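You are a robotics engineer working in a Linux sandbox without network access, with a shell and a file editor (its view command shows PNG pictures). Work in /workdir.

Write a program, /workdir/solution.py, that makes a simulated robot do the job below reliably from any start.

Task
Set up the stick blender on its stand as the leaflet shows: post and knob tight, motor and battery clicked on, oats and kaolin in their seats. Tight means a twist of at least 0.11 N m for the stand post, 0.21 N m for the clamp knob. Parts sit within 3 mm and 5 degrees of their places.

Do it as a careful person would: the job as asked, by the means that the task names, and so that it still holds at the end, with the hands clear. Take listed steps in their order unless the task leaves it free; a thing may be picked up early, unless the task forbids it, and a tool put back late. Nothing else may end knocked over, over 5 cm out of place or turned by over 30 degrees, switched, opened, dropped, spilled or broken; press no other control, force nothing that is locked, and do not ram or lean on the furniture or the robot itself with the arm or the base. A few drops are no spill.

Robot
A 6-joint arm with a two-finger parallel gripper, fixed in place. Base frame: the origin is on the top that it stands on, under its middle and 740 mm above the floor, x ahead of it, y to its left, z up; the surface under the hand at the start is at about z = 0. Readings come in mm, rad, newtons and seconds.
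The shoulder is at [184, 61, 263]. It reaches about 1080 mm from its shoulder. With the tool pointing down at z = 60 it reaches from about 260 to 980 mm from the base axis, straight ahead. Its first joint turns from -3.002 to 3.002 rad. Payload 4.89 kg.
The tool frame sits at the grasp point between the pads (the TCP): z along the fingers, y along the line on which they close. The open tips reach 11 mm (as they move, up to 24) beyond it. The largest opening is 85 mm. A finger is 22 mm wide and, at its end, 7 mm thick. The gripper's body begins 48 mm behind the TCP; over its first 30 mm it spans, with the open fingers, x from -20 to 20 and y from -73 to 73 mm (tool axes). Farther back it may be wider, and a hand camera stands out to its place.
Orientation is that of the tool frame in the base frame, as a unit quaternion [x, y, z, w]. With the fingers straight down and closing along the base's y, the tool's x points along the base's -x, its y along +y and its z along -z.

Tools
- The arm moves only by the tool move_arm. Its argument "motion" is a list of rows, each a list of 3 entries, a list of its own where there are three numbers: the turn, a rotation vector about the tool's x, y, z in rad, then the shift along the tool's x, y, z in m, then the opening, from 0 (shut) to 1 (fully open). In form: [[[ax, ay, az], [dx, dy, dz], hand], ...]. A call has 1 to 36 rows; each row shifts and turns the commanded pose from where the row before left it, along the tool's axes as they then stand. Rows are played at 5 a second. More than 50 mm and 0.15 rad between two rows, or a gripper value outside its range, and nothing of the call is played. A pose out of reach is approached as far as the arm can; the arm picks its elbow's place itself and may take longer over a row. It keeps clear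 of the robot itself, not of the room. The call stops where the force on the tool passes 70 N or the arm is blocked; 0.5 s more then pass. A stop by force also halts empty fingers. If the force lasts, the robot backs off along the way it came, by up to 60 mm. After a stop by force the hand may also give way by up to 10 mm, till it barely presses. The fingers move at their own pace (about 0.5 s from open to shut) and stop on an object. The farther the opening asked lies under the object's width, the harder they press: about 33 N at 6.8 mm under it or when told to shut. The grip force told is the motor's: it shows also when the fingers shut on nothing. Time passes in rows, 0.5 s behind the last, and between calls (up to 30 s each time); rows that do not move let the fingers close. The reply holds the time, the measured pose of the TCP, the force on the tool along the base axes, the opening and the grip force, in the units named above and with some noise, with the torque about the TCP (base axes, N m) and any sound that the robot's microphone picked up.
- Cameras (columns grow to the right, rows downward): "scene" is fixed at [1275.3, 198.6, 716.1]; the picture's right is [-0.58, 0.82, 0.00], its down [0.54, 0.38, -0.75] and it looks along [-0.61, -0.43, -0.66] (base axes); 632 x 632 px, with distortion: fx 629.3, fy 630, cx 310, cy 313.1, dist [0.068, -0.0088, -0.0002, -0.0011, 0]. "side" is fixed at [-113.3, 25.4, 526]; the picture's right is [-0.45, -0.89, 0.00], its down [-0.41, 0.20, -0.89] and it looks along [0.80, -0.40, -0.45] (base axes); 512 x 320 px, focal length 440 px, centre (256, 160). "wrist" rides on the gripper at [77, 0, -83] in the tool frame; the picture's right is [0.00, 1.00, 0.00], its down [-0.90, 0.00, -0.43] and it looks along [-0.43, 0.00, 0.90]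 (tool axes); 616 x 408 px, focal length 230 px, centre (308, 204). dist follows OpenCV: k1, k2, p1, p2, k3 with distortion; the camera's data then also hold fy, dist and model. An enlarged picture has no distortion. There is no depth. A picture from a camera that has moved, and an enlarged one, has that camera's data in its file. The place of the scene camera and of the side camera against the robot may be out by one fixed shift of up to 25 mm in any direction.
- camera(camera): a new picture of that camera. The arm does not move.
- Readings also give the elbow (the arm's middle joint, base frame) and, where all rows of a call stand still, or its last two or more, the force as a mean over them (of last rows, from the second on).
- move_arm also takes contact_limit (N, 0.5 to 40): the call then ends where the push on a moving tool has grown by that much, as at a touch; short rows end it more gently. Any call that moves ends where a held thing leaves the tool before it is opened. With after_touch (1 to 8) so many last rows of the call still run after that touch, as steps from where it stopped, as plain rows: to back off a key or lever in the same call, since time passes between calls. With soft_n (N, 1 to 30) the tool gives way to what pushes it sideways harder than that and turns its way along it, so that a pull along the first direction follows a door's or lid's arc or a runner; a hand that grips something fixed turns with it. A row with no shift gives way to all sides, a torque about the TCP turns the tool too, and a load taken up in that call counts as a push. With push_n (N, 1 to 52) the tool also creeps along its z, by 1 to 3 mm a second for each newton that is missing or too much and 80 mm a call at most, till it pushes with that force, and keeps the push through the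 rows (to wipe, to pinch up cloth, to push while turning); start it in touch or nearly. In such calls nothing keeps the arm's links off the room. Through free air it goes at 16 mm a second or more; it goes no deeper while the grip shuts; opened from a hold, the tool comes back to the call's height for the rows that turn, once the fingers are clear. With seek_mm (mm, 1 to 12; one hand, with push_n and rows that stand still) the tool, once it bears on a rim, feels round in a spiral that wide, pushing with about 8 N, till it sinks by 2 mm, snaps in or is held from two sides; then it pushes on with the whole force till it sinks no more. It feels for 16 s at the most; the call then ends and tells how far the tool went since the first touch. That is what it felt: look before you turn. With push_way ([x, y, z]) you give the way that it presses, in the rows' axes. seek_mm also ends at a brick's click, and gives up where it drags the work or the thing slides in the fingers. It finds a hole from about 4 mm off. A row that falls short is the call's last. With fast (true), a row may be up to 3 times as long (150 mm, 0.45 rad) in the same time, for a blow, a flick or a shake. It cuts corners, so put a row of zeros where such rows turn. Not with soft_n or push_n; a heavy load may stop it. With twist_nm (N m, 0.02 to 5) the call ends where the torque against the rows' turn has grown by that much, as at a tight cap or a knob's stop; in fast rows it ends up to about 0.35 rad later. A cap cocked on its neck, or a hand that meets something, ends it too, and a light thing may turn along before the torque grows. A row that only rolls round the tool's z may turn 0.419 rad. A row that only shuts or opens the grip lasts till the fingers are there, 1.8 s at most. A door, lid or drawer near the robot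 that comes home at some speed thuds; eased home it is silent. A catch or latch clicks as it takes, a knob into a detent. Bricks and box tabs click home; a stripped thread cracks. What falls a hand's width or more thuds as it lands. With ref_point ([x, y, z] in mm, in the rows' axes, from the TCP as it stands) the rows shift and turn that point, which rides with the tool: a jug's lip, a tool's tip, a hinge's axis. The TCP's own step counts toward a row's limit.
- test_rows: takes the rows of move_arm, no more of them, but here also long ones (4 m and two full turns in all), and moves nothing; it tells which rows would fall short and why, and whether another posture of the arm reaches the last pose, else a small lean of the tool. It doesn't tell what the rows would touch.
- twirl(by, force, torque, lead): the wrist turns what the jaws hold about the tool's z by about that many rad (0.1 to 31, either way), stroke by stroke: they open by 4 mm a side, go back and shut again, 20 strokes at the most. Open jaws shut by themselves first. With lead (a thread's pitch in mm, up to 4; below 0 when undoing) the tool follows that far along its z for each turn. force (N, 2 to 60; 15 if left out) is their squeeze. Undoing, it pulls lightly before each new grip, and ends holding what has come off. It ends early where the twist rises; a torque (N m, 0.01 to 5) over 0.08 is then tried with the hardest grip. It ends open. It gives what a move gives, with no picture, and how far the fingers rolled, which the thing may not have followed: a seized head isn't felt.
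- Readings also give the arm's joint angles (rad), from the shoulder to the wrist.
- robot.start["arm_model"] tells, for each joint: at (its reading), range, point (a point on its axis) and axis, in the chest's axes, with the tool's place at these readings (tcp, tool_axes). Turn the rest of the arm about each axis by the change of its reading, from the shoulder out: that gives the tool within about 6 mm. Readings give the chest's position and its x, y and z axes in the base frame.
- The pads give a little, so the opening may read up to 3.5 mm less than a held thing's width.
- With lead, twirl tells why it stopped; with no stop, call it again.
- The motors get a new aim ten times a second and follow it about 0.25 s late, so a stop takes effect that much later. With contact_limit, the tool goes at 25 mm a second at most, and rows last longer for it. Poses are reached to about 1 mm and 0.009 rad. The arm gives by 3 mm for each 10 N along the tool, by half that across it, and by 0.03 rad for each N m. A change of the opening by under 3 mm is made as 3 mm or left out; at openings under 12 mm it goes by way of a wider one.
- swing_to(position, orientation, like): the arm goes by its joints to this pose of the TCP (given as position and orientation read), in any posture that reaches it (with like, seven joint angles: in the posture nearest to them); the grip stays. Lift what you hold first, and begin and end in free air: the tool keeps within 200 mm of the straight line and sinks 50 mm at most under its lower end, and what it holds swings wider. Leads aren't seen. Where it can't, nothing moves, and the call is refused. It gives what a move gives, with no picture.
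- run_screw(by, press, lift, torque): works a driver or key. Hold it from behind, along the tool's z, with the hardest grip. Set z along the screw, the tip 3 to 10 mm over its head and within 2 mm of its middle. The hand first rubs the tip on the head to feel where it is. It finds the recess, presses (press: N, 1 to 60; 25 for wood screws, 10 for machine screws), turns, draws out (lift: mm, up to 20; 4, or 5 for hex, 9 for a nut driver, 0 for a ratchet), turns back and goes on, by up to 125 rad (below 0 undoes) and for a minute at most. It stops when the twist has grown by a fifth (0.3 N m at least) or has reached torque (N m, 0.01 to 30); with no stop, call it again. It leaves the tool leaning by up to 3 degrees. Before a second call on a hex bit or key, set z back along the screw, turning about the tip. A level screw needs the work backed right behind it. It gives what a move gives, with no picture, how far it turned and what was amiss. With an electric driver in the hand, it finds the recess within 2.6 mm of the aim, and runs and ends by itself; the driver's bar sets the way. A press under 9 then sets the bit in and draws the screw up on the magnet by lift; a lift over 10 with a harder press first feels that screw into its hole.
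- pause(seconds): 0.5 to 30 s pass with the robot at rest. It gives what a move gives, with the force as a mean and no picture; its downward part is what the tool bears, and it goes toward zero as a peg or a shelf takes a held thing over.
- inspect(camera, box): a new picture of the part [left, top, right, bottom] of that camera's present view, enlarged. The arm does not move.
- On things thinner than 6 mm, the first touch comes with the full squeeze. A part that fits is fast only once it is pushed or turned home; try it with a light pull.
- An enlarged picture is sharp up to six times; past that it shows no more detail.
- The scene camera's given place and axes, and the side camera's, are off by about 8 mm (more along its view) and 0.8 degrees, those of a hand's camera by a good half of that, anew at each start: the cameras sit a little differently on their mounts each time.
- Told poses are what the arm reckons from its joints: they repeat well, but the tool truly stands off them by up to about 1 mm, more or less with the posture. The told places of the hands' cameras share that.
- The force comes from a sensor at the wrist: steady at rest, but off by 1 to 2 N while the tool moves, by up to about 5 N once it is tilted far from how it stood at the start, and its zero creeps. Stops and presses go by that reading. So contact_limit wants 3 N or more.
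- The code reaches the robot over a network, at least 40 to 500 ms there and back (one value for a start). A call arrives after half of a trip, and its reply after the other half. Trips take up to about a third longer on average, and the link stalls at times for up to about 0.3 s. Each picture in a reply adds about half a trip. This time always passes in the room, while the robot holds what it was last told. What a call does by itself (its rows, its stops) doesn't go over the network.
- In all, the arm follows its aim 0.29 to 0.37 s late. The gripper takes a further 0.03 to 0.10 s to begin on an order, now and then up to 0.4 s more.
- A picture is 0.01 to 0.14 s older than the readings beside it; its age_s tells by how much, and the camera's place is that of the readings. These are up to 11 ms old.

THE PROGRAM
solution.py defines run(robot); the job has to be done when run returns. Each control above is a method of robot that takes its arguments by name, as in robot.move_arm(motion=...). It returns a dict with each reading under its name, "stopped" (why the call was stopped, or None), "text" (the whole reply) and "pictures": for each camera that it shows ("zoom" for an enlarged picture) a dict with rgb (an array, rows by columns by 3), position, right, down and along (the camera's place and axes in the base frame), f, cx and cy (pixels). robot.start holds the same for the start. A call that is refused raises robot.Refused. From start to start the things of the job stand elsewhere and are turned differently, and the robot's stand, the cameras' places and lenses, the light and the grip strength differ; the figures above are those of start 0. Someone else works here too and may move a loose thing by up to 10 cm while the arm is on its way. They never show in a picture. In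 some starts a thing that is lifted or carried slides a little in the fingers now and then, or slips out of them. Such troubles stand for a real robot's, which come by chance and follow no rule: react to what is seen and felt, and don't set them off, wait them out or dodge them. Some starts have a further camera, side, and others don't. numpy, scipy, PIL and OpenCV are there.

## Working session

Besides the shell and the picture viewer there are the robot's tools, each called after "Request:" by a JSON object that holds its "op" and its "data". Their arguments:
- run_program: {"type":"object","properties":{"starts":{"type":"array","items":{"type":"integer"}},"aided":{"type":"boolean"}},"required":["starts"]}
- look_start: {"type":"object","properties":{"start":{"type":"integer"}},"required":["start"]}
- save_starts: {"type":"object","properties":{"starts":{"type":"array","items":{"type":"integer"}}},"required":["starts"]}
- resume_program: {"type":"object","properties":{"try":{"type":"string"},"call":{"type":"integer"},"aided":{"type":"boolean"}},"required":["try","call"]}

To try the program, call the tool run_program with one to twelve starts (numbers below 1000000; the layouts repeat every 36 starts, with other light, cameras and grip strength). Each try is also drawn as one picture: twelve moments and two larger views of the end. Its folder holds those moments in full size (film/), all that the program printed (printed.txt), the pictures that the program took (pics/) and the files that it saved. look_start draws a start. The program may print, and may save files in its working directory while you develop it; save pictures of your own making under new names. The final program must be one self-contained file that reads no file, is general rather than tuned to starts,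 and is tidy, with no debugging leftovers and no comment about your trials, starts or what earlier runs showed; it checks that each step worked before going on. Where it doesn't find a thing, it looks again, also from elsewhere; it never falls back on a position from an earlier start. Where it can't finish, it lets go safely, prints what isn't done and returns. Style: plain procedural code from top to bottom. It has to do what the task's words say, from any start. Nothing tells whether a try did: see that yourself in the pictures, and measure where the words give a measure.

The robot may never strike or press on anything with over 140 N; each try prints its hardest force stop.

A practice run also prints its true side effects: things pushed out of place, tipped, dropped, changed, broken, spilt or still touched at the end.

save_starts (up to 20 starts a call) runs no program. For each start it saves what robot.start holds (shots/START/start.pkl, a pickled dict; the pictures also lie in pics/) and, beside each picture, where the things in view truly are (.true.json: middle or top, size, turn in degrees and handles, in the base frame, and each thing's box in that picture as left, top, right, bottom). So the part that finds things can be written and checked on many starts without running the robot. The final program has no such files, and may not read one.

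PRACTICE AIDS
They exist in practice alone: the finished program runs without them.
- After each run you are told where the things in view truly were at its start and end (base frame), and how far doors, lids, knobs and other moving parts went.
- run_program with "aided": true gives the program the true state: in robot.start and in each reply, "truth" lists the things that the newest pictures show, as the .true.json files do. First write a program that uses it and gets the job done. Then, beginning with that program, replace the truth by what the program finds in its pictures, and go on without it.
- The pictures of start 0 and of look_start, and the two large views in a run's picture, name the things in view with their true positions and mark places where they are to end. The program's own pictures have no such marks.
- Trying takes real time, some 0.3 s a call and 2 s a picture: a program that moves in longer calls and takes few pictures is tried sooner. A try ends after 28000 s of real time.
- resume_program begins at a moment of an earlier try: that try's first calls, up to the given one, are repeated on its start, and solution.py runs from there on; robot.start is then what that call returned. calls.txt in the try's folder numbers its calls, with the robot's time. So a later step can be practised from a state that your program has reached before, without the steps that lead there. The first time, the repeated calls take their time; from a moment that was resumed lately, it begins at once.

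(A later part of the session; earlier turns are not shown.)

```bash
cd /workdir; cat src/a_head.py src/b_room.py
```

```text
"""Sets up the stick blender on its stand, in the order of the leaflet.

Lengths are in mm, angles in rad, poses are 4 x 4 matrices in the base frame.
A part's own frame has its origin in the middle of its foot and z along its axis.
"""
import functools
import itertools

import cv2
import numpy as np
from scipy.optimize import least_squares
from scipy.spatial import KDTree
from scipy.spatial.transform import Rotation

# ---------------------------------------------------------------- the robot

SHOULDER = np.array([60.0, 0.0, 263.0])
UPPER_ARM, FOREARM, WRIST_SIDE, WRIST_OUT, TOOL_LENGTH = 425.0, 392.2, 134.0, 99.8, 242.1
WRIST_RADIUS, FOREARM_RADIUS = 43.0, 61.0
JOINT_LOW = np.array([-2.06, -1.2, 0.07, -0.6, 0.4, -2.95])
JOINT_HIGH = np.array([1.9, 1.9, 2.74, 4.4, 2.74, 2.95])
CAMERA_AT = np.array([76.9, 0.0, -82.3])
CAMERA_AXES = np.array([[0.0, -0.90259, -0.43051], [1.0, 0.0, 0.0], [0.0, -0.43051, 0.90259]])
FULL_OPENING = 85.0

# ---------------------------------------------------------------- the parts

# Outlines of the turned parts from foot to top: radius, height, whether a line shows there.
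# Through a jar's glass its filling shows.
JAR = [(23.9, 0.5, 1), (22.3, 1.2, 0), (22.3, 4.1, 1), (22.3, 31.5, 1), (22.3, 43, 0), (24.1, 43, 1), (24, 54.7, 1)]
OUTLINES = {
    "post": [(16, 0, 1), (16, 6, 1), (11, 6, 1), (11, 148.7, 1), (7, 148.7, 1), (7, 160.5, 1),
             (5.5, 162.5, 0), (3.9, 162.5, 0), (3.9, 172, 0), (2, 176, 0)],
    "shaft": [(28, 0.5, 1), (28, 10, 0), (26.3, 17, 0), (21.5, 28, 0), (11.3, 41, 0), (7, 50, 0), (7, 124, 0),
              (17, 139.5, 0), (17, 164, 1), (15, 166, 1), (11, 166, 1), (11, 177, 1), (8, 180, 1)],
    "lid": [(49, 0, 0), (49, 6.5, 0), (58, 6.5, 0), (58, 9.5, 1), (24, 11.5, 1), (24, 34, 1), (18.4, 34, 1)],
    "knob": [(11, 0, 0), (11, 5.5, 0), (16.8, 5.5, 1), (16.6, 18.5, 1), (9, 20.5, 0), (2, 21, 0)],
    "motor": [(23, 0, 1), (23, 15.2, 1), (23, 70.2, 1), (22.8, 104.3, 1), (12, 104.3, 1), (12, 112.6, 1), (9.7, 116, 1)],
    "battery": [(23, 0, 1), (23, 11.7, 1), (23, 29.6, 1), (23, 33.7, 1), (23, 39.5, 1), (20, 44, 1)],
    "jug": [(41.7, 0, 1), (53.7, 120.4, 1)], "oats": JAR, "kaolin": JAR,
}
# Half of the jug's rim from the spout's tip to where it turns into a circle; the handle is at +x.
SPOUT = [(-100.8, 0), (-98.7, 3.7), (-94.1, 5.7), (-85, 7.7), (-75.1, 11.2), (-65.3, 17.3), (-54.9, 25.9), (-44.8, 34.8),
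         (-34.8, 42.2), (-25, 47.8), (-13.8, 51.8)]
HANDLE = [(56, 0, 113.6), (75, 0, 113.6), (82.3, 0, 109), (84.3, 0, 100), (86.1, 0, 84), (80.7, 0, 43)]
JUG_RIM, JUG_WALL, JUG_FOOT, JUG_HEIGHT = 53.7, 51.0, 41.7, 120.4
# How far from straight down the handle of a lying jug may point, between resting on it and on the spout.
JUG_ROLLS = np.radians((56, 90, 122, -56, -90, -122))
HOLDER_SPAN, HOLDER_HEIGHT = 85.0, 14.0
PLATE_HALF, PLATE_TOP, RING_TOP = (117.5, 85.0), 16.0, 24.0
JUG_SEAT, STUD, OATS_SEAT, KAOLIN_SEAT = (-57.6, -25.0), (-57.6, 60.0), (80.6, -36.0), (80.6, 46.1)

# Upright cylinders that enclose each part: x, y, radius, bottom, top.
HULLS = {
    "post": [(0, 0, 16, 0, 6), (0, 0, 11, 0, 149), (0, 0, 7, 149, 163), (0, 0, 4, 163, 176)],
    "jug": [(0, 0, 48, 0, 60), (0, 0, 54, 60, 120), (-52, 0, 22, 70, 120), (-84, 0, 17, 100, 120),
            (66, 0, 12, 98, 116), (85, 0, 8, 40, 112)],
    "shaft": [(0, 0, 28, 0, 28), (0, 0, 20, 28, 46), (0, 0, 7, 46, 125), (0, 0, 17, 125, 164), (0, 0, 11, 164, 180)],
    "lid": [(0, 0, 58, 0, 11), (0, 0, 24, 11, 34)],
    "holder": [(0, 0, 26, 0, 14), (0, 35, 9, 0, 14), (0, 48, 9, 0, 14), (0, 61, 9, 0, 14), (0, 85, 15.5, 0, 14)],
    "knob": [(0, 0, 17, 0, 21)],
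    "motor": [(0, 0, 23, 0, 104), (0, 0, 11.5, 104, 116)],
    "battery": [(0, 0, 23, 0, 44)],
    "oats": [(0, 0, 24, 0, 55)],
    "kaolin": [(0, 0, 24, 0, 55)],
}
HEIGHTS = {"base": 200.0, "leaflet": 400.0, **{name: max(piece[4] for piece in hull) for name, hull in HULLS.items()}, "holder": 120.0}

# Where the parts are held: width, the height of the pads' aim with how far the TCP stays behind it, height of the middle.
WIDTHS = {"post": 22, "jug": 4, "shaft": 34, "lid": 48, "holder": 18, "knob": 33.5, "motor": 46, "battery": 46,
          "oats": 48, "kaolin": 48}
GRIP_HEIGHTS = {"post": (136, 0), "shaft": (153, 3), "lid": (24, 12), "knob": (12, 14), "motor": (82, 0), "battery": (28, 3),
                "oats": (36, 3), "kaolin": (36, 3)}
MIDDLES = {"post": 84, "jug": 60, "shaft": 150, "lid": 24, "knob": 12, "motor": 48, "battery": 24, "oats": 30, "kaolin": 30}
# The gaps asked for round the hand and the arm beyond the least, as the room gets tighter.
SPARES = (2.0, -2.0, -6.0, -10.0)
# How far from its middle a long part may be held to be set down elsewhere.
ASIDE = {"post": (-40, 0, 40), "motor": (-18, 0, 8)}

# The leaflet's steps: where on the base each part ends and how high, from how far above it is brought in,
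# and how far above its seat it is still free.
STEPS = {
    "post": (STUD, 16.0, 35, 18), "jug": (JUG_SEAT, 16.0, 25, 12), "shaft": (JUG_SEAT, 20.0, 135, 6),
    "lid": (JUG_SEAT, 130.0, 85, 74), "holder": (JUG_SEAT, 164.2, 48, 40), "knob": (STUD, 178.5, 28, 16),
    "motor": (JUG_SEAT, 186.0, 30, 16), "battery": (JUG_SEAT, 290.5, 27, 15),
    "oats": (OATS_SEAT, 16.0, 22, 10), "kaolin": (KAOLIN_SEAT, 16.0, 22, 10),
}
# Screwed parts: the twist aimed at and the least that will do (N m), how it grows for each rad, the thread's length.
# The post gets more than the knob, which would else turn it on and take the holder along.
THREADS = {"post": (0.33, 0.17, 0.2, 3.5), "knob": (0.265, 0.245, 0.6, 7.0)}
PITCH = 1.25
# Parts that click on, and how high over their seats they rest before that.
CLICKED = {"motor": 9.0, "battery": 6.0}
UNDER = {"lid": "shaft", "holder": "shaft", "motor": "shaft", "battery": "motor"}
# The motor's buttons lie along its x, at these heights.
BUTTON_RADIUS, BUTTON_HEIGHTS = 24.0, (78.0, 93.0)
BACK_OFF, NEAR, LIFT, TALLEST = 75.0, 32.0, 40.0, 182.0
UP = np.array([0.0, 0.0, 1.0])

# Colours as brightness, redness and yellowness against the table's wood: their middles and spreads.
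COLOURS = {
    "wood": ((-0.1, 0, 0), (0.7, 0.055, 0.085)), "blue": ((-0.15, -0.58, -0.48), (0.6, 0.2, 0.1)),
    "teal": ((-0.3, -0.35, -0.3), (0.6, 0.12, 0.07)), "green": ((-0.9, -0.62, -0.27), (1.2, 0.35, 0.11)),
    "red": ((-0.6, 0.75, -0.18), (0.9, 0.4, 0.2)), "gold": ((-0.45, 0.08, 0.5), (0.6, 0.12, 0.28)),
    "white": ((0.3, -0.12, -0.23), (0.36, 0.06, 0.07)), "black": ((-1.4, -0.12, -0.24), (0.9, 0.12, 0.17)),
    "grey": ((0, -0.1, -0.2), (0.6, 0.08, 0.1)), "misty": ((-0.05, -0.06, -0.19), (0.3, 0.045, 0.065)),
}
# The colours of a standing part, in rings: middle, radius, height, colour and weight (below 0 where it must not show).
TOP_COLOURS = {
    "base": [((10, 0), 0, 16, "teal", 0.05), ((10, 60), 12, 16, "teal", 0.1), ((20, -65), 12, 16, "teal", 0.1),
             ((-100, 60), 12, 16, "teal", 0.1), (JUG_SEAT, 28, 16, "teal", 0.2), (JUG_SEAT, 47, 24, "black", 0.25),
             (OATS_SEAT, 27, 24, "gold", 0.1), (OATS_SEAT, 27, 24, "teal", -0.1), (KAOLIN_SEAT, 27, 24, "white", 0.2),
             ((0, 100), 8, 16, "teal", -0.1), ((0, -100), 8, 16, "teal", -0.1)],
    "lid": [((0, 0), 48, 8, "blue", 1), ((0, 0), 68, 8, "blue", -1)],
    "knob": [((0, 0), 11, 16, "red", 1), ((0, 0), 26, 16, "red", -1)],
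    "oats": [((0, 0), 17, 56, "gold", 1), ((0, 0), 34, 56, "gold", -1)],
    "kaolin": [((0, 0), 17, 56, "white", 1), ((0, 0), 34, 56, "white", -1)],
    "battery": [((0, 0), 0, 44, "black", 0.3), ((0, 0), 16, 44, "black", 0.7), ((0, 0), 34, 44, "black", -1)],
    "motor": [((0, 0), 18, 104, "black", 0.6), ((0, 0), 0, 112, "gold", 0.2), ((0, 0), 0, 40, "odd", 0.2),
              ((0, 0), 34, 104, "black", -0.6)],
    "holder": [((0, 0), 22, 8, "black", 0.5), ((0, 46), 3, 8, "black", 0.25), ((0, HOLDER_SPAN), 11, 8, "black", 0.25),
               ((0, 0), 0, 8, "black", -0.3), ((22, 50), 3, 8, "black", -0.25), ((-22, 50), 3, 8, "black", -0.25)],
    "shaft": [((0, 0), 4, 176, "black", 0.6), ((0, 0), 22, 176, "black", -0.6), ((0, 0), 14, 8, "odd", 0.3),
              ((0, 0), 0, 144, "odd", 0.1), ((0, 0), 0, 80, "odd", 0.1), ((0, 0), 45, 0, "odd", -0.2)],
    "post": [((0, 0), 12, 8, "odd", 0.4), ((0, 0), 4, 64, "odd", 0.15), ((0, 0), 4, 120, "odd", 0.15),
             ((0, 0), 4, 152, "odd", 0.3), ((0, 0), 28, 8, "odd", -0.55), ((0, 0), 24, 152, "odd", -0.4)],
    "jug": [((0, 0), 30, 0, "misty", 0.6), ((0, 0), 25, 48, "misty", 0.2), ((0, 0), 25, 96, "misty", 0.2),
            ((0, 0), 58, 0, "wood", 0.3), ((0, 0), 58, 0, "misty", -0.3)],
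}
# The colours along a lying part: height and colour.
SIDE_COLOURS = {
    "post": [(height, "odd") for height in (4, 25, 50, 75, 100, 125, 145, 158)],
    "jug": [(height, "misty") for height in (15, 45, 75, 105)],
    "motor": [(7, "green"), (30, "odd"), (55, "odd"), (79, "black"), (96, "black")],
    "shaft": [(8, "odd"), (25, "odd"), (70, "odd"), (105, "odd"), (150, "odd"), (173, "black")],
    "battery": [(6, "green"), (20, "black"), (38, "black")],
    "knob": [(8, "red"), (16, "red")],
    "oats": [(10, "odd"), (30, "odd"), (49, "gold")],
    "kaolin": [(10, "odd"), (30, "odd"), (49, "white")],
}

# What the program knows while it runs.
state = {}


# ---------------------------------------------------------------- poses

def unit(v):
    return v / np.maximum(np.linalg.norm(v, axis=-1, keepdims=True), 1e-12)


def pose(shift=(0, 0, 0), turn=(0, 0, 0)):
    """The pose with this origin and rotation vector; either may be a list of them."""
    shift, turn = np.broadcast_arrays(np.asarray(shift, float), np.asarray(turn, float))
    T = np.zeros(shift.shape[:-1] + (4, 4))
    T[..., :3, :3] = Rotation.from_rotvec(turn.reshape(-1, 3).copy()).as_matrix().reshape(shift.shape + (3,))
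    T[..., :3, 3] = shift
    T[..., 3, 3] = 1
    return T


def spin(angle):
    return pose(turn=np.asarray(angle, float)[..., None] * UP)


def raised(T, height):
    return pose(np.asarray(height, float)[..., None] * UP) @ T


def inverse(T):
    return np.linalg.inv(T)


def carry(T, points):
    """Points of the frame T in its parent frame."""
    return np.asarray(points, float) @ np.swapaxes(T[..., :3, :3], -1, -2) + T[..., None, :3, 3]


def turn_of(T):
    return Rotation.from_matrix(T[..., :3, :3]).as_rotvec()


def heading(T):
    return np.arctan2(T[1, 0], T[0, 0])


def lean(T):
    return np.arccos(np.clip(T[2, 2], -1, 1))


def upright(T):
    return lean(T) < 0.3


def lying(name):
    """The pose of a turned part that has rolled onto its side, with its middle over the origin."""
    outline = np.array(OUTLINES[name], float)
    tilts = np.radians(np.arange(50, 130, 0.1))
    depth = (outline[:, :1] * np.sin(tilts) - (outline[:, 1:2] - MIDDLES[name]) * np.cos(tilts)).max(0)
    dips = np.flatnonzero((depth[1:-1] <= depth[:-2]) & (depth[1:-1] <= depth[2:])) + 1
    best = dips[np.abs(tilts[dips] - np.pi / 2).argmin()]
    return pose((0, 0, depth[best]), (0, tilts[best], 0)) @ pose((0, 0, -MIDDLES[name]))


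def wrap(angle):
    return (angle + np.pi) % (2 * np.pi) - np.pi


def grid(*axes):
    return np.array(list(itertools.product(*axes)), float)


# A leaflet's frame has its origin in the middle of its lower edge and y toward its back; the board leans back.
LEAFLET_HALF, LEAFLET_SLOPE = np.array([211.0, 152.5]), 1.058
LEAFLET_BOARD = pose(turn=(LEAFLET_SLOPE, 0, 0)) @ pose((0, LEAFLET_HALF[1], 0))


# ---------------------------------------------------------------- the arm's geometry

def arm_points(q):
    """Elbow, first wrist joint, sideways direction and outward direction of the wrist for joint angles q."""
    swing, shoulder, elbow, wrist = (q[..., k, None] for k in range(4))
    ahead = np.cos(swing) * (1, 0, 0) + np.sin(swing) * (0, 1, 0)
    at_elbow = SHOULDER + UPPER_ARM * (ahead * np.sin(shoulder) + UP * np.cos(shoulder))
    at_wrist = at_elbow + FOREARM * (ahead * np.sin(shoulder + elbow) + UP * np.cos(shoulder + elbow))
    pitch = wrist - shoulder - elbow
    return at_elbow, at_wrist, np.cross(UP, ahead), ahead * np.cos(pitch) + UP * np.sin(pitch)


def tool_at(q):
    _, at_wrist, side, out = arm_points(q)
    z = np.cross(side, out) * np.sin(q[..., 4, None]) + side * np.cos(q[..., 4, None])
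    x = np.cross(out, z) * np.sin(q[..., 5, None]) - out * np.cos(q[..., 5, None])
    T = pose(at_wrist + WRIST_SIDE * side + WRIST_OUT * out + TOOL_LENGTH * z)
    T[..., :3, :3] = np.stack([x, np.cross(z, x), z], -1)
    return T


def joints_for(T):
    """Joint angles for tool poses, elbow up, and whether they lie in the usable range."""
    x, z = T[..., :3, 0], T[..., :3, 2]
    centre = T[..., :3, 3] - TOOL_LENGTH * z - SHOULDER
    away = np.maximum(np.hypot(centre[..., 0], centre[..., 1]), WRIST_SIDE)
    swing = np.arctan2(centre[..., 1], centre[..., 0]) - np.arcsin(WRIST_SIDE / away)
    ahead = np.stack([np.cos(swing), np.sin(swing), 0 * swing], -1)
    side = np.cross(UP, ahead)
    out = unit(np.cross(z, side))
    wrist = centre - WRIST_OUT * out
    far, high = (wrist * ahead).sum(-1), wrist[..., 2]
    bend = np.clip((far ** 2 + high ** 2 - UPPER_ARM ** 2 - FOREARM ** 2) / (2 * UPPER_ARM * FOREARM), -1, 1)
    elbow = np.arccos(bend)
    shoulder = np.arctan2(far, high) - np.arctan2(FOREARM * np.sin(elbow), UPPER_ARM + FOREARM * bend)
    q = np.stack([swing, shoulder, elbow, np.arctan2(out[..., 2], (out * ahead).sum(-1)) + shoulder + elbow,
                  np.arccos(np.clip((z * side).sum(-1), -1, 1)),
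                  np.arctan2((x * np.cross(out, z)).sum(-1), -(x * out).sum(-1))], -1)
    return q, ((q > JOINT_LOW) & (q < JOINT_HIGH)).all(-1)


def tip_reach(width):
    """How far the finger tips stand beyond the TCP at this opening."""
    return np.sqrt(57.15 ** 2 - (width / 2 - 5.2) ** 2) - 32.8


def finger_balls(width, tip):
    """Balls (x, y, z, radius) that fill the two fingers in the tool frame."""
    half = width / 2
    rows = [(7.5, half + 3.5, tip - 3.5, 4), (0, half + 3.5, tip - 3.5, 4), (6.5, half + 4.5, tip - 12, 5.5),
            (5.5, half + 7, tip - 22, 7), (5, half + 9, tip - 34, 9.5), (4, half + 13, tip - 47, 13)]
    return np.unique([(a * x, b * y, z, r) for x, y, z, r in rows for a in (-1, 1) for b in (-1, 1)], axis=0)


def hand_balls(width):
    """Balls that fill the gripper behind its fingers, with the camera."""
    half = width / 2
    rows = [(0, 0.7 * half + 24, -50, 20), (0, 0.25 * half + 42, -76, 22), (0, 16, -68, 20), (0, 0, -68, 20),
            (0, 0, -105, 42), (0, 0, -140, 44), (0, 0, -180, 45), (80, 0, -90, 25), (54, 0, -108, 14), (-43, 0, -108, 18)]
    return np.unique([(x, b * y, z, r) for x, y, z, r in rows for b in (-1, 1)], axis=0)


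def tool_balls(width, shut_to=None):
    """The whole gripper at this opening; with shut_to, its tips as far out as they get while they close."""
    return np.vstack([finger_balls(width, tip_reach(width if shut_to is None else shut_to)), hand_balls(width)])


def part_balls(name, T):
    """Balls that fill a part at the pose T."""
    balls = []
    for x, y, radius, bottom, top in HULLS[name]:
        size = min(radius, (top - bottom) / 2, 18.0)
        count = 1 if radius - size < 3 else int(np.clip(4 * radius / size, 6, 14))
        ring = (radius - size if count > 1 else 0) * np.exp(2j * np.pi * np.arange(count) / count)
        for z in np.linspace(bottom + size, top - size, int(np.ceil((top - bottom - 2 * size) / (1.5 * size))) + 1):
            balls += [(x + k.real, y + k.imag, z, size if count > 1 else min(radius, size + 2)) for k in ring]
    balls = np.array(balls)
    return np.c_[carry(T, balls[:, :3]), balls[:, 3]]


def loaded_balls(width):
    """The gripper with what it holds."""
    return np.vstack([tool_balls(width)] + [part_balls(*held) for held in [state["held"]] if held])


# ---------------------------------------------------------------- free room

def box(T, size):
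    """A box of this size round the origin of T."""
    return inverse(T), np.asarray(size, float) / 2


def cylinders_of(name, T):
    return [(carry(T, [(x, y, (bottom + top) / 2)])[0], T[:3, 2], radius, (top - bottom) / 2)
            for x, y, radius, bottom, top in HULLS[name]]


def room(without=()):
    """The boxes and cylinders of all that stands about; while a part's place is unknown, it may stand anywhere."""
    boxes = [box(pose((30, -25, 60)), (300, 400, 90)), box(pose((-85, -160, 500)), (50, 50, 1000))] + state["fixtures"]
    if state["unknown"] and "unknown" not in without:
        boxes.append(box(pose(), (4000, 4000, 2 * TALLEST)))
    cylinders = list(state["clutter"])
    for name, T in state["poses"].items():
        if name == "base" and name not in without:
            boxes.append(box(T @ pose((0, 0, RING_TOP / 2)), (2 * PLATE_HALF[0], 2 * PLATE_HALF[1], RING_TOP)))
        elif name not in without:
            cylinders += cylinders_of(name, T)
    return boxes, cylinders


def distance(points, things):
    """From each point to the nearest of these things; below zero inside one."""
    flat = points.reshape(-1, 3).astype(np.float32)
    nearest = np.full(len(flat), 1e4, np.float32)
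    boxes, cylinders = things
    for T, half in boxes:
        out = np.abs(flat @ np.float32(T[:3, :3].T) + np.float32(T[:3, 3])) - np.float32(half)
        deepest = np.maximum(np.maximum(out[:, 0], out[:, 1]), out[:, 2])
        out = np.maximum(out, 0)
        nearest = np.minimum(nearest, np.sqrt(np.einsum("ij,ij->i", out, out)) + np.minimum(deepest, 0))
    for middle, axis, radius, half in cylinders:
        off = flat - np.float32(middle)
        along = off @ np.float32(axis)
        side = np.sqrt(np.maximum(np.einsum("ij,ij->i", off, off) - along ** 2, 0)) - np.float32(radius)
        end = np.abs(along) - np.float32(half)
        nearest = np.minimum(nearest, np.hypot(np.maximum(side, 0), np.maximum(end, 0)) + np.minimum(np.maximum(side, end), 0))
    return nearest.reshape(points.shape[:-1])


def near(things, points, reach):
    """Those of the things that may come within reach of the points."""
    low, high = points.reshape(-1, 3).min(0) - reach, points.reshape(-1, 3).max(0) + reach
    return things[0], [piece for piece in things[1]
                       if np.linalg.norm(piece[0] - np.clip(piece[0], low, high)) < np.hypot(piece[2], piece[3])]


def clearance(tools, balls, things, wide_floor=False):
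    """The least gap that hand, load and arm leave at each tool pose; -1000 where the arm can't take it.

    With wide_floor, the finger tips' gap to the table, whose height is well known, counts tenfold.
    """
    q, usable = joints_for(tools)
    gaps = np.full(usable.shape, -1000.0)
    if not usable.any():
        return gaps
    tools, (elbow, wrist, side, out) = tools[usable], arm_points(q[usable])
    hand = carry(tools, balls[:, :3])
    centre = wrist + WRIST_SIDE * side + WRIST_OUT * out
    joints = [centre + far * tools[:, :3, 2] for far in (-20, 20)] + [centre - far * out for far in (40, 80, 120)]
    joints += [wrist + far * side for far in (-15, 30, 75)]
    forearm = [wrist - 10 * side] + [wrist + 7 * side + share * (elbow - wrist) for share in np.linspace(0, 1, 11)]
    arm, radii = np.stack(joints + forearm, 1), np.repeat((WRIST_RADIUS, FOREARM_RADIUS), (len(joints), len(forearm)))
    floor = hand[..., 2] - balls[:, 3]
    if wide_floor:
        floor = np.where(balls[:, 3] < 8, 10 * (floor - 1), floor - 3)
    least = np.minimum(distance(hand, near(things, hand, 90)) - balls[:, 3], floor)
    least = np.minimum(least.min(1), (np.minimum(distance(arm, near(things, arm, 120)), arm[..., 2] - 8) - radii).min(1))
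    for start, end, radius in ((wrist, elbow, 52), (SHOULDER + 138 * side, elbow + 138 * side, 72),
                               (0 * side + SHOULDER, 0 * side + SHOULDER - 160 * UP, 80)):
        off, link = hand - start[:, None], (end - start)[:, None]
        share = np.clip((off * link).sum(-1, keepdims=True) / (link * link).sum(-1, keepdims=True), 0, 1)
        least = np.minimum(least, (np.linalg.norm(off - share * link, axis=-1) - balls[:, 3]).min(1) - radius + 10)
    gaps[usable] = least
    return gaps
```

```bash
cd /workdir; cat src/c_move.py src/g_plan.py
```

```text
# ---------------------------------------------------------------- moving the arm

class Trouble(Exception):
    """A step did not go as planned."""


class Stuck(Exception):
    """The job can't go on."""


def take_in(reply):
    """Notes the readings of a reply."""
    state["reply"] = reply
    state["tool"] = pose(reply["position"], Rotation.from_quat(reply["orientation"]).as_rotvec())
    return reply


def straight(start, end, step=45.0, angle=0.14):
    """Tool poses along the straight way from start to end, a row apart."""
    turn, shift = turn_of(inverse(start) @ end), end[:3, 3] - start[:3, 3]
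    count = max(1, int(np.ceil(max(np.linalg.norm(shift) / step, np.linalg.norm(turn) / angle) - 1e-6)))
    share = np.arange(1, count + 1)[:, None] / count
    return pose(share * shift) @ start @ pose(turn=share * turn)


def swung(start, end):
    """Tool poses along the way on which all joints turn evenly, a row apart."""
    first, last = joints_for(np.array([start, end]))[0]
    fine = tool_at(first + np.linspace(0, 1, 241)[:, None] * (last - first))
    steps = inverse(fine[:-1]) @ fine[1:]
    length = np.r_[0, np.cumsum(np.maximum(np.linalg.norm(steps[:, :3, 3], axis=1) / 44,
                                           np.linalg.norm(turn_of(steps), axis=1) / 0.135))]
    share = np.interp(np.linspace(0, length[-1], max(1, int(np.ceil(length[-1]))) + 1)[1:], length, np.linspace(0, 1, 241))
    return tool_at(first + share[:, None] * (last - first))


def rows_for(way):
    steps = inverse(np.concatenate([[state["aim"]], way[:-1]])) @ way
    opening = float(np.clip(state["opening"] / FULL_OPENING, 0, 1))
    return [[turn.tolist(), (step[:3, 3] / 1000).tolist(), opening] for turn, step in zip(turn_of(steps), steps)]


def holding():
    """Whether the fingers still stand as wide as the part that they were shut on."""
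    name = state["held"][0]
    return state["reply"]["grip_width"] > WIDTHS[name] - (2 if name == "jug" else 5)


def follow(way, rest=0, **options):
    """Plays the tool poses and then rests for some rows; True if the whole way was gone."""
    way = np.concatenate([way] + [way[-1:]] * rest)
    for first in range(0, len(way), 36):
        piece = way[first:first + 36]
        reply = take_in(state["robot"].move_arm(motion=rows_for(piece), **options))
        cut_short = bool(reply["stopped"]) or "out of reach" in reply["text"]
        state["aim"] = state["tool"] if cut_short or "push_n" in options else piece[-1]
        if state["held"] and ("left the tool" in reply["text"] or not holding()):
            raise Trouble(f"the {state['held'][0]} has left the fingers")
        if cut_short:
            return False
    return True


def move(target, step=45.0, rest=0, **options):
    return follow(straight(state["aim"], target, step), rest, **options)


def settle(target, point=(0, 0, 0)):
    """Goes to the target and makes up for what a point that rides with the tool stays off its place."""
    move(target, rest=2)
    for _ in range(3):
        off = (carry(target, [point]) - carry(state["tool"], [point]))[0]
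        if np.linalg.norm(off) < 0.35:
            return
        if np.linalg.norm(off) > 5:
            raise Trouble("the arm does not get to its aim")
        move(pose(off) @ state["aim"], rest=2)


def set_opening(width, rest=0):
    state["opening"] = width
    follow(np.array([state["aim"]]), rest)
    return state["reply"]["grip_width"]


def open_wide():
    """Takes the empty fingers out of the camera's sight, if there is room for it."""
    if not state["held"] and state["opening"] < FULL_OPENING:
        if clearance(state["tool"][None], tool_balls(FULL_OPENING), room(without=("unknown",)))[0] > 8:
            set_opening(FULL_OPENING, rest=1)


def aloft(T, height, radius):
    """The pose T lifted to this height and drawn in to where the arm holds it with ease."""
    T = raised(T, max(height - T[2, 3], 0))
    outward = unit((T[:3, 3] - SHOULDER) * (1, 1, 0))
    away = (T[:3, 3] - SHOULDER) @ outward
    shifts = min(away, radius) - away + np.array(sorted(np.arange(-300, 301, 15), key=abs))
    options = pose(shifts[:, None] * outward) @ T
    q, usable = joints_for(options)
    usable &= (q[:, 2] > 0.3) & (q[:, 2] < 2.55)
    return options[usable.argmax()] if usable.any() else T


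def joined(stops, vias, later):
    """The way along straight lines through the stops, by the joints through the vias, and straight through the later stops."""
    middle = stops[-1:] + vias + later[:1]
    return np.concatenate([straight(a, b) for a, b in zip(stops, stops[1:])] + [swung(a, b) for a, b in zip(middle, middle[1:])]
                          + [straight(a, b) for a, b in zip(later, later[1:])])


def plain_ways(start, goal, height):
    """Ways that go up to about this height, across and down, the shortest first."""
    ways = [swung(start, goal)]
    for more, radius in ((20, 2000), (90, 2000), (170, 2000), (260, 2000), (40, 700), (150, 620), (270, 560)):
        for leave, arrive in itertools.product((0, 90), repeat=2):
            first, last = start @ pose((0, 0, -leave)), goal @ pose((0, 0, -arrive))
            stops = [start] + [first] * bool(leave) + [aloft(first, height + more, radius)]
            later = [aloft(last, height + more, radius)] + [last] * bool(arrive) + [goal]
            if joints_for(np.array(stops[1:] + later))[1].all():
                ways.append(joined(stops, [], later))
    return sorted(ways, key=len)


def climb(T, height, balls, things):
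    """Stops by which the hand gets as near as it can to this height: back along the tool and aside, then up, maybe on a slant."""
    here, exits = clearance(T[None], balls, things)[0], [(0.0, [T])]
    sides = grid((0, -1, 1), (0, -1, 1), [0])
    options = [(0, 0, sides[0])] + [(step, slant, side) for step, slant in ((0, 0.35), (30, 0), (30, 0.35)) for side in sides[1:]]
    for back, (step, slant, side) in itertools.product((0, 45, 90), options):
        first = pose(step * side) @ T @ pose((0, 0, -back))
        rises = np.linspace(0, max(height - first[2, 3], 1), 20)
        way = np.concatenate([pose(np.linspace(0, 1, 6)[:, None] * (first - T)[:3, 3]) @ T,
                              pose(rises[:, None] * (UP + slant * side)) @ first])
        gaps = clearance(way, balls, things)
        count = np.cumprod((gaps > min(here - 2, 6)) & (joints_for(way)[0][:, 2] > 0.15)).sum()
        if count > 6:
            trouble = 0.1 * back + (20 * slant + 0.2 * step) * np.linalg.norm(side)
            exits.append((way[count - 1, 2, 3] + 2 * np.minimum(gaps[:count], 40).mean() - trouble, [T, first, way[count - 1]]))
    return max(exits, key=lambda choice: choice[0])[1]


def detours(start, goal, height, balls, things):
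    """Ways through a posture high over the table, the shortest first."""
    stops, later = climb(start, height, balls, things), climb(goal, height, balls, things)[::-1]
    first, last = joints_for(np.array([stops[-1], later[0]]))[0]
    chance = np.random.default_rng(0)
    q = first + chance.uniform(0, 1, (600, 6)) * (last - first) + chance.normal(0, 0.4, (600, 6))
    vias = tool_at(q)
    keep = (clearance(vias, balls, things) > 40) & (vias[:, 2, 3] > height) & (np.abs(joints_for(vias)[0] - q).max(1) < 1e-3)
    length = np.linalg.norm(q - first, axis=1) + np.linalg.norm(q - last, axis=1)
    yield joined(stops, [], later)
    for via in vias[keep][np.argsort(length[keep])[:40]]:
        yield joined(stops, [via], later)


def route(start, goal, balls, things):
    """A way through free air from start to goal, over the top of all that may have been moved; or None."""
    ends = clearance(np.array([start, goal]), balls, things)
    height = TALLEST + max((T[2, 3] - carry(T, balls[:, :3])[:, 2] + balls[:, 3]).max() for T in (start, goal))
    best, best_margin = None, -1e9
    for ways, enough in ((plain_ways(start, goal, height), 0), (detours(start, goal, height + 20, balls, things), -15)):
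        for way in ways if best_margin < -15 else ():
            whole = np.concatenate([[start], way])
            if np.abs(np.diff(joints_for(whole)[0], axis=0)).max() > 0.6:
                continue
            dense = np.stack([(2 * whole[:-1] + whole[1:]) / 3, (whole[:-1] + 2 * whole[1:]) / 3, whole[1:]], 1).reshape(-1, 4, 4)
            dense[:, :3, :3] = Rotation.from_matrix(dense[:, :3, :3]).as_matrix()
            gaps = clearance(dense, balls, things)
            gone, left = (np.linalg.norm(dense[:, :3, 3] - T[:3, 3], axis=1) for T in (start, goal))
            least = np.minimum(np.minimum(ends[0] + 0.1 * np.maximum(gone, 90), ends[1] + 0.1 * np.maximum(left, 90)) - 11, 6)
            wanted = np.minimum(np.minimum(ends[0] - 2 + 0.3 * gone, ends[1] - 2 + 0.3 * left), 42)
            between = np.min([np.linalg.norm(dense[:, :2, 3] - T[:2, 3], axis=1) for T in (start, goal)], 0) > 60
            low = (carry(dense[between], balls[:, :3])[..., 2] - balls[:, 3] < TALLEST).any()
            margin = min((gaps - wanted).min(), 0) - 6 * low
            if (gaps >= np.maximum(least, -200)).all() and margin > best_margin:
                best, best_margin = way, margin
            if best_margin >= enough:
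                break
    return best


def travel(goal, rest=2, insist=True):
    """Takes the hand, and what it holds, through free air to the goal; False if there is no way."""
    state["aim"] = state["tool"]
    way = route(state["tool"], goal, loaded_balls(state["reply"]["grip_width"]), room(without=("unknown",)))
    if way is None and insist:
        raise Trouble("there is no free way for the arm")
    if way is not None and not follow(way, rest):
        raise Trouble("the arm was stopped on its way")
    return way is not None


# ---------------------------------------------------------------- choosing a grip

def gaps_to_jug(grips):
    """The least gap between the open fingers, on their way in to each grip, and the jug's rim and handle."""
    handle = np.vstack([stroke(start, end, 3.0)[0] for start, end in zip(HANDLE, HANDLE[1:])])
    fingers = finger_balls(open_for("jug"), tip_reach(open_for("jug")))
    way = carry(grips[:, None] @ pose(-np.arange(0, 50, 3)[:, None] * UP), fingers[:, :3])
    rim = jug_rim()
    rim = np.vstack([stroke(start, end, 1.5)[0] for start, end in zip(rim, np.roll(rim, 1, 0))])
    return (np.minimum(KDTree(rim).query(way)[0] - 2, KDTree(handle).query(way)[0] - 6) - fingers[:, 3]).min((1, 2))


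@functools.lru_cache(None)
def grips_for(name, for_seat):
    """Tool poses in the part's frame that hold it, and how unwelcome each is."""
    down = pose(turn=(0, np.pi, 0))
    if name == "jug":
        angle, tilt, flip = grid(np.radians([-95, -80, -65, -50, -35, 35, 50, 65, 80, 95]),
                                 np.radians([-50, -45, *range(-40, 41, 10), 45, 50]), (0, np.pi)).T
        wall = spin(angle - np.pi / 2) @ pose((0, JUG_WALL, JUG_HEIGHT), (-(JUG_WALL - JUG_FOOT) / JUG_HEIGHT, 0, 0))
        grips = wall @ pose((0, 0, -12)) @ pose(turn=tilt[:, None] * (0, 1, 0)) @ down @ pose((0, 0, -6)) @ spin(flip)
        gaps = gaps_to_jug(grips)
        return grips[gaps > 2], (12 * np.abs(tilt) + 2 * np.abs(np.abs(angle) - 1.2) + np.maximum(8 - gaps, 0))[gaps > 2]
    if name == "holder":
        tilt, back, flip, aside = grid(np.radians(np.arange(-40, 41, 10)), (19, 21, 23.5, 26), (0, np.pi), (-5, 0, 8)).T
        grips = pose((0, 46, HOLDER_HEIGHT / 2) + aside[:, None] * (0, 1, 0), (0, 0, np.pi / 2)) @ pose(turn=tilt[:, None] * (0, 1, 0))
        return grips @ down @ spin(flip) @ pose(-back[:, None] * UP), 12 * np.abs(tilt) + 0.8 * back + 0.5 * np.abs(aside)
    height, back = GRIP_HEIGHTS[name]
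    angles = np.radians(np.arange(0, 360, 15))
    if for_seat:
        if name == "motor":
            angles = np.radians([-30, -15, 0, 15, 30, 150, 165, 180, 195, 210])
        angle, tilt, back, aside = grid(angles, np.radians(np.arange(-40, 41, 5)), (back, back + 3, back + 6), [0]).T
        cost = (40 if name in THREADS else 12) * np.abs(tilt) + 0.8 * back + 8 * (name == "motor") * (np.cos(angle) > 0)
    else:
        height = MIDDLES[name]
        angle, tilt, back, aside = grid(angles, np.radians(np.arange(-135, 136, 15)), np.arange(0, 19, 3), ASIDE.get(name, [0])).T
        cost = 2 * np.abs(tilt) + 0.5 * back + 0.2 * np.abs(aside)
    grips = raised(spin(angle), height + aside) @ pose(turn=tilt[:, None] * (0, 1, 0)) @ down @ pose(-back[:, None] * UP)
    palm = hand_balls(WIDTHS[name])
    free = (distance(carry(grips, palm[:, :3]), ([], cylinders_of(name, np.eye(4)))) - palm[:, 3]).min(1) > 1
    return grips[free], cost[free]


def open_for(name):
    return WIDTHS[name] + (24 if name == "jug" else 15)


def cost_at(tools, name, rise, things, spare=0.0):
    """How unwelcome it is to take or leave the part at these tool poses; infinite where it can't be done with spare mm to spare."""
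    balls = tool_balls(open_for(name), WIDTHS[name])
    cost = np.zeros(len(tools))
    for back, height, least in ((0, 0, -1.0), (BACK_OFF, 0, 2.0), (0, rise, 2.0), (BACK_OFF / 3, 0, 0.0),
                                (2 * BACK_OFF / 3, 0, 1.0), (0, rise / 2, 0.0)):
        left = np.isfinite(cost)
        there = raised(tools[left] @ pose((0, 0, -back)), height)
        gaps = clearance(there, balls, things, wide_floor=True)
        q = joints_for(there)[0]
        play = np.minimum(q - JOINT_LOW, JOINT_HIGH - q)
        strain = np.maximum((0.1, 0.1, 0.4, 0.2, 0.3, 0.55) - play, 0) @ (12, 12, 12, 8, 8, 4) + 0.05 * np.abs(q[:, 5])
        doable = (gaps > least + spare) & (play > max(spare, 0) * np.array([0.004, 0.01, 0.05, 0.02, 0.02, 0.02])).all(1)
        cost[left] += np.where(doable, 0.2 * np.maximum(20 - gaps, 0) + 0.6 * np.maximum(6 - gaps, 0) + 2 * np.maximum(-gaps, 0) + strain, np.inf)
    return cost


def widest_spare(tools, name, rise, things, more=0.0):
    """The widest of the gaps that one of these tool poses leaves; just under the narrowest if none leaves that."""
    batches = np.array_split(tools, len(tools) // 400 + 1)
    return next((spare for spare in SPARES for batch in batches if np.isfinite(cost_at(batch, name, rise, things, spare + more)).any()),
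                SPARES[-1] - 0.1)


def spare_at_seat(name):
    return widest_spare(seat_of(name) @ grips_for(name, True)[0], name, STEPS[name][2], room(without=(name, "unknown")), 1.0)


def shut_in_by(name):
    """The later parts that would be harder to take once this part is on the stand."""
    loose = [part for part in STEPS if part not in state["done"]]
    boxes, cylinders = room(without=loose)
    then, parts = (boxes, cylinders + cylinders_of(name, seat_of(name))), []
    for part in loose[1:]:
        grips, cost = grips_for(part, False)
        tools = state["poses"][part] @ grips[np.argsort(cost)]
        if widest_spare(tools, part, LIFT, then, 6.0) < widest_spare(tools, part, LIFT, (boxes, cylinders), 6.0):
            parts.append(part)
    return parts


def plan_carry(name, places, dislike, for_seat, spare=SPARES[0], without=()):
    """The best grip that takes the part and leaves it at one of the places, and that place; or None."""
    T, things = state["poses"][name], room(without=(name, *without))
    if for_seat and name == "motor" and not upright(T):
        return None
    grips, cost = grips_for(name, for_seat)
    tools = T @ grips
    cost = cost + 10 * np.abs(tools[:, 2, 1]) * (name != "jug") + 4 * np.arccos(np.clip(-tools[:, 2, 2], -1, 1)) ** 2
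    cost = cost + cost_at(tools, name, LIFT, things, spare)
    order = np.argsort(cost)[:np.isfinite(cost).sum()]
    rise, spare_there = (STEPS[name][2], spare_at_seat(name)) if for_seat and len(order) else (LIFT, SPARES[0])
    best, plan = np.inf, None
    for first in range(0, len(order), 16):
        batch = order[first:first + 16]
        if cost[batch[0]] >= best - 2:
            break
        tools = (places[:, None] @ grips[batch]).reshape(-1, 4, 4)
        total = cost_at(tools, name, rise, things, spare_there) + 4 * np.arccos(np.clip(-tools[:, 2, 2], -1, 1)) ** 2
        total = total.reshape(len(places), -1) + dislike[:, None] + cost[batch]
        place, grip = np.unravel_index(total.argmin(), total.shape)
        if total[place, grip] < best:
            best, plan = total[place, grip], (grips[batch[grip]], places[place])
    return plan


def rests_for(name, T):
    """The ways in which the part, which is at T, may be left on the table: standing, or else still on its side."""
    return [np.eye(4)] + [lying(name) @ spin(np.arctan2(-T[2, 1], -T[2, 0])) for _ in range(name in SIDE_COLOURS and not upright(T))]


def free_places(name, T, rest):
    """Poses for the part, which is at T, to rest on the bare table in easy reach, and how unwelcome each is."""
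    spots = np.c_[grid(np.arange(-900, 901, 20), np.arange(-900, 901, 20)), np.zeros(91 * 91)]
    away = np.linalg.norm(spots[:, :2] - SHOULDER[:2], axis=1)
    inside = inside_table(spots)
    keep = (away > 420) & (away < 800) & (inside > 80) & (np.linalg.norm(spots - state["poses"]["base"][:3, 3], axis=1) < 600)
    spots, away, inside = spots[keep], away[keep], inside[keep]
    things = room(without=(name, "unknown"))
    gaps = np.minimum(distance(spots + 15 * UP, things), distance(spots + 120 * UP, things) - 30)
    girth = max(np.hypot(x, y) + radius for x, y, radius, *_ in HULLS[name])
    score = np.minimum(gaps - girth, 90) - 0.15 * np.abs(away - 620) + 0.3 * np.minimum(inside, 190) - 1000 * (gaps < girth + 15)
    score -= 0.08 * np.linalg.norm(spots[:, :2] - T[:2, 3], axis=1)
    score -= 100 * np.any([carry(inverse(leaflet), spots)[:, 1] > -50 for leaflet in state["leaflets"]], 0)
    chosen = []
    while len(chosen) < 6 and score.max(initial=-1000) > -500:
        chosen.append(spots[score.argmax()])
        score[np.linalg.norm(spots - chosen[-1], axis=1) < 80] = -1000
    rank, angle = grid(range(len(chosen)), np.radians(np.arange(0, 360, 30))).reshape(-1, 2).T
    places, balls = pose(np.reshape(chosen, (-1, 3))[rank.astype(int)]) @ spin(angle), part_balls(name, rest)
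    points = carry(places, balls[:, :3])
    gaps = (np.minimum(distance(points, things), inside_table(points)) - balls[:, 3]).min(1)
    return places[gaps > 12] @ rest, (0.7 * rank + 0.2 * np.maximum(40 - gaps, 0))[gaps > 12]


def plan_seat(name, spare):
    places = places_for(name)
    return plan_carry(name, places, np.zeros(len(places)), True, spare)


def leads_on(name, T):
    """Whether the part could be taken from the pose T to its seat, or else be stood up."""
    kept, state["poses"][name] = state["poses"][name], T
    plan = plan_seat(name, SPARES[0]) if upright(T) else plan_carry(name, *free_places(name, T, np.eye(4)), False)
    state["poses"][name] = kept
    return plan is not None


def plan_halt(name, spare, due=False, without=()):
    """A grip and a free place on the table for the part; if it is due, a place from which it gets on."""
    T = state["poses"][name]
    for rest in rests_for(name, T):
        places, dislike = free_places(name, T, rest)
        for _ in range(10 if len(places) else 0):
            plan = plan_carry(name, places, dislike, False, spare, without)
            if plan is None:
                break
            if not due or leads_on(name, plan[1]):
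                return plan
            off = np.abs(places - plan[1])
            dislike = dislike + 30 * (off[:, :3, :3].max((1, 2)) < 0.3) + 3 * (off[:, :2, 3].max(1) < 1)
    return None


def plan_take(name, due):
    """What to do to get the part: which part to take, its grip, and the place to set it down if it can't go straight on."""
    balls = part_balls(name, state["poses"][name])[:, :3]
    gaps = {other: distance(balls, ([], cylinders_of(other, T))).min() - 300 * (upright(T) and HULLS[other][-1][4] > 100)
            for other, T in state["poses"].items() if other not in (name, "base", *state["done"])}
    neighbours = sorted((other for other in gaps if gaps[other] < 130), key=gaps.get)
    for spare in SPARES:
        plan = due and plan_seat(name, spare)
        if plan:
            return name, plan[0], None
        plan = plan_halt(name, spare, due)
        if plan:
            return name, *plan
        for other, without in [(other, [other]) for other in neighbours] + [(other, neighbours) for other in neighbours]:
            plan = plan_halt(name, spare, without=without) and plan_halt(other, spare)
            if plan:
                return other, *plan
    raise Trouble(f"there is no way to take the {name}")
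```

```bash
cd /workdir; cat src/h_hand.py
```

```text
# ---------------------------------------------------------------- taking and leaving a part

def in_hand():
    """Measures how the part sits in the fingers, in which it may have slid and turned; True if it is there."""
    name, held = state["held"]
    if not holding():
        return False
    down = unit(state["tool"][2, :3] * (-1, 0, -1))
    view = look(np.vstack([corners_of(name, state["tool"] @ pose(slide * down) @ held) for slide in (0, 20)]), 14)
    tool, pivot = view["tool"], view["tool"] @ pose(turn=(0, np.arctan2(held[0, 2], held[2, 2]), 0))
    steps, loose = np.linspace(-1, 1, 7), 0.03 * (name in ("jug", "holder"))
    best, share = fit(name, tool @ held, [view], pivot, (0.5, loose * 15, 0.5, loose / 3, 0, loose / 3), blur=1.0)
    merit = share + (-0.08 if name == "jug" else 0.02)
    for slide, leeway in ((0, 6), (10, 6), (20, 6), (30, 6), (-10, 6), (0, 18), (20, 18)):
        search = grid(leeway * steps, [0], leeway * steps, [0], leeway / 50 * steps, [0])
        if name == "jug":
            search = grid(leeway * steps[::2] / 1.5, [0], leeway * steps[::2] / 1.5, [0], leeway / 60 * steps, 0.18 * steps)
        if slide == 0 and leeway < 10 or share < (0.55 if leeway > 10 or name == "jug" else 0.67):
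            T, found = fit(name, tool @ pose(slide * down) @ held, [view], pivot,
                           (leeway / 2, 0.5 + 30 * loose, leeway / 2, 0.003 + loose, leeway / 120, 3 * loose), search, leeway / 3)
            change = inverse(tool @ held) @ T
            doubt = 0.003 * np.linalg.norm(carry(change, [(0, 0, HEIGHTS[name] / 2)]) - HEIGHTS[name] / 2 * UP) + 0.3 * lean(change)
            if found - doubt > merit:
                best, share, merit = T, found, found - doubt
    if name == "motor" and upright(best) and held[0, 0] > 0.6:
        angle = buttons_in(view, best)
        best = best @ spin(angle) if angle is not None and abs(angle) < 0.3 else best
    if share > 0.35:
        state["held"] = name, inverse(tool) @ best
    return share > 0.35


def check_hold():
    if not in_hand():
        raise Trouble(f"the {state['held'][0]} slipped in the fingers")


def buttons_in(view, T):
    """The angle round the motor at T at which a picture shows its buttons, greener than their band; or None."""
    outward = np.exp(1j * np.radians(np.arange(360)))
    eye = carry(inverse(T), [view["at"]])[0]
    front = outward[np.cos(np.angle(outward) - np.arctan2(eye[1], eye[0])) > 0.2 + BUTTON_RADIUS / np.hypot(*eye[:2])]
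    spots = BUTTON_RADIUS * np.c_[front.real, front.imag, 0 * front.real] + np.add.outer(BUTTON_HEIGHTS, (-2, 0, 2)).reshape(-1, 1, 1) * UP
    redness = sample(plain_tones(view), pixels(view, carry(T, spots)), np.nan)[..., 1]
    if np.isfinite(redness).sum() < 100:
        return None
    green = np.median(redness, 0) < np.nanpercentile(redness, 70) - 0.28
    return np.angle(front[green].sum()) if green.sum() > 6 else None


def find_buttons():
    """Looks round the standing motor till its buttons show, and turns its frame toward them."""
    T, views, toward = state["poses"]["motor"], [], None
    for _ in range(9):
        go_to_see("motor", T, 260, views if toward is None else (), toward, steep=0.5)
        views.append(look(corners_of("motor", T), 25))
        T, share = on_table("motor", T, views[-1:], 6)
        if share < 0.3:
            search_for("motor")
            raise Trouble("the motor is not where it was")
        seen_before, angle = toward is not None, buttons_in(views[-1], T)
        toward = None if angle is None else (T @ spin(angle))[:3, 0]
        if angle is not None and (seen_before or toward @ unit((views[-1]["at"] - T[:3, 3]) * (1, 1, 0)) > 0.85):
            state["poses"]["motor"] = T @ spin(angle)
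            return
    raise Trouble("the motor's buttons are not to be seen")


def still_there(name, leeway):
    """Measures a loose part again; True if it is within leeway mm of where it was."""
    before = state["poses"][name]
    T, share = on_table(name, before, [look(corners_of(name, before), 13 + leeway)], leeway)
    if share > (0.28 if name == "jug" else 0.4):
        state["poses"][name] = T
    return state["poses"][name] is T


def approach(name, grip):
    """Takes the open hand right before the grip, with the part in view all along; False if the part has moved."""
    before = cost_at((state["poses"][name] @ grip)[None], name, LIFT, room(without=(name,)))[0]
    set_opening(open_for(name))
    travel(state["poses"][name] @ grip @ pose((0, 0, -BACK_OFF)), rest=3)
    if still_there(name, 12):
        tool = state["poses"][name] @ grip
        if not np.isfinite(cost_at(tool[None], name, LIFT, room(without=(name,)), 0.0 if np.isfinite(before) else -12.0)[0]):
            return False
        move(tool @ pose((0, 0, -BACK_OFF)))
        if move(tool @ pose((0, 0, -NEAR)), 5.0, rest=2, contact_limit=4) and still_there(name, 3):
            return True
        move(tool @ pose((0, 0, -BACK_OFF)), 15.0)
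    search_for(name)
    return False


def caught(name, T):
    """Whether the part at the pose T stands on its thread or coupling, as after a fall from just above it."""
    off = inverse(seat_of(name)) @ T
    return name in (*THREADS, *CLICKED) and np.hypot(*off[:2, 3]) < 3.5 and -4 < off[2, 3] < 11 and lean(off) < 0.1


def lift(name):
    """Lifts the held part off the table; a mere jolt on the way does not count as a hindrance."""
    start, load = state["aim"], np.array(state["reply"]["force"])
    for _ in range(3):
        if move(raised(start, LIFT), 5.0, rest=2, contact_limit=9):
            return
        if np.linalg.norm(state["reply"]["force"] - load) > 6:
            break
    move(start, 3.0, contact_limit=15)
    let_go(name)
    raise Trouble(f"the {name} does not come up")


def grasp(name, grip):
    """Goes in along the fingers, shuts them on the part and lifts it, unless it is caught on its seat."""
    tool = state["poses"][name] @ grip
    settle(tool @ pose((0, 0, -NEAR)))
    if not move(state["aim"] @ pose((0, 0, NEAR)), 4.0, rest=2, contact_limit=4):
        move(tool @ pose((0, 0, -BACK_OFF)), 15.0)
        raise Trouble(f"the hand met something on its way to the {name}")
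    set_opening(WIDTHS[name] + 8)
    width = set_opening(max(WIDTHS[name] - 12, 0), rest=2)
    if not WIDTHS[name] - (2 if name == "jug" else 5) < width < WIDTHS[name] + 6:
        let_go(name)
        search_for(name)
        raise Trouble(f"the fingers missed the {name}")
    off = inverse(state["tool"]) @ tool
    state["held"] = name, pose(off[:3, 3] * (1, 0, 1), turn_of(off) * (0, 1, 0)) @ inverse(grip)
    del state["poses"][name]
    if not caught(name, held_pose()):
        lift(name)
    check_hold()


def held_pose():
    return state["tool"] @ state["held"][1]


def let_go(name):
    """Opens the fingers and draws them back, leaning the hand where the arm is at full stretch."""
    if state["held"]:
        state["poses"][name] = held_pose()
        state["held"] = None
    state["aim"] = state["tool"]
    set_opening(open_for(name), rest=2)
    back = state["aim"] @ pose((0, 0, -BACK_OFF))
    hinge = pose(back[:3, 3]) @ spin(bearing_of(back[:3, 3]))
    goals = hinge @ pose(turn=np.arange(0, 0.3, 0.04)[:, None] * (0, -1, 0)) @ inverse(hinge) @ back
    move(goals[(joints_for(goals)[0][:, 2] > 0.2).argmax()], 15.0, rest=2)
    open_wide()


def hover(place, rise):
    """Takes the held part over the place, if need be only rise mm high but else with room to slide; False if there is no way."""
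    goals = raised(place @ inverse(state["held"][1]), rise + np.array([30, 15, 0]))
    roomy = clearance(goals, loaded_balls(state["reply"]["grip_width"]), room(without=("unknown",))) > 3
    roomy &= joints_for(goals)[0][:, 2] > 0.2
    return any(travel(goal, rest=3, insist=False) for goal in [*goals[:2][roomy[:2]][:1], goals[2]])


def height_over(place):
    return held_pose()[2, 3] - place[2, 3]


def lower(place, rise, free=6.0, expected=0.0):
    """Takes the held part down till it touches, which should be about expected mm over its place."""
    tool = place @ inverse(state["held"][1])
    move(raised(tool, max(rise, state["tool"][2, 3] - tool[2, 3])))
    if move(raised(tool, free), 4.0, contact_limit=4):
        settle(raised(tool, free), state["held"][1][:3, 3])
        left = free if free < 20 else 6
        if free < 20 or move(raised(state["aim"], left - free), 2.0, contact_limit=4):
            move(raised(state["aim"], -9 - left), 1.0, contact_limit=4)
    if abs(height_over(place) - expected) > 2.5:
        in_hand()
    if height_over(place) < -5:
        move(raised(tool, rise), 5.0)
        raise Trouble(f"the {state['held'][0]} finds nothing to stand on")


def set_down(preferred=None):
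    """Leaves the held part on the table, at the preferred place if there is a way to it."""
    name, held = state["held"]
    choice = [] if preferred is None else [preferred]
    for rest in rests_for(name, held_pose()):
        places, dislike = free_places(name, held_pose(), rest)
        cost = cost_at(places @ inverse(held), name, LIFT, room(without=("unknown",))) + dislike
        choice += list(places[np.argsort(cost)[:min(np.isfinite(cost).sum(), 8)]])
    for place in choice:
        if hover(place, LIFT):
            check_hold()
            lower(place, LIFT)
            if height_over(place) > 4:
                state["clutter"].append((place[:3, 3] * (1, 1, 0), UP, 30.0, height_over(place)))
                move(raised(state["aim"], LIFT), 10.0)
                raise Trouble(f"the {name} met something on its way to the table")
            let_go(name)
            state["poses"][name] = place
            return
    put_down_anyhow()
    search_for(name)


def put_down_anyhow():
    """Lowers what the hand holds, as it hangs, onto a free spot till it touches, and lets go."""
    name, things = state["held"][0], room(without=("unknown",))
    balls = part_balls(name, held_pose())
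    under = np.r_[balls[:, :2].mean(0), (balls[:, 2] - balls[:, 3]).min()]
    places, dislike = free_places(name, held_pose(), np.eye(4))
    tools = places @ pose(-under) @ state["tool"]
    cost = cost_at(raised(tools, 10), name, 60, things) + dislike
    for tool in tools[np.argsort(cost)[:min(np.isfinite(cost).sum(), 12)]]:
        if travel(raised(tool, 70), insist=False):
            break
    way = straight(state["tool"], raised(state["tool"], -state["tool"][2, 3]), 3.0)
    free = np.cumprod(clearance(way, hand_balls(WIDTHS[name]), things) > -2).sum()
    follow(way[:max(free, 1)], contact_limit=4)
    let_go(name)


def take(name, due=True):
    """Takes the part with a grip that suits its seat; sets it, or what is in the way, down elsewhere first if need be.

    A part that is not yet due is only set down in easy reach.
    """
    for _ in range(9):
        if due and name == "motor" and upright(state["poses"][name]):
            find_buttons()
        part, grip, halt = plan_take(name, due)
        if approach(part, grip):
            grasp(part, grip)
            if halt is not None:
                set_down(halt)
            if halt is None or part == name and not due:
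                return
    raise Trouble(f"the {name} could not be taken")
```

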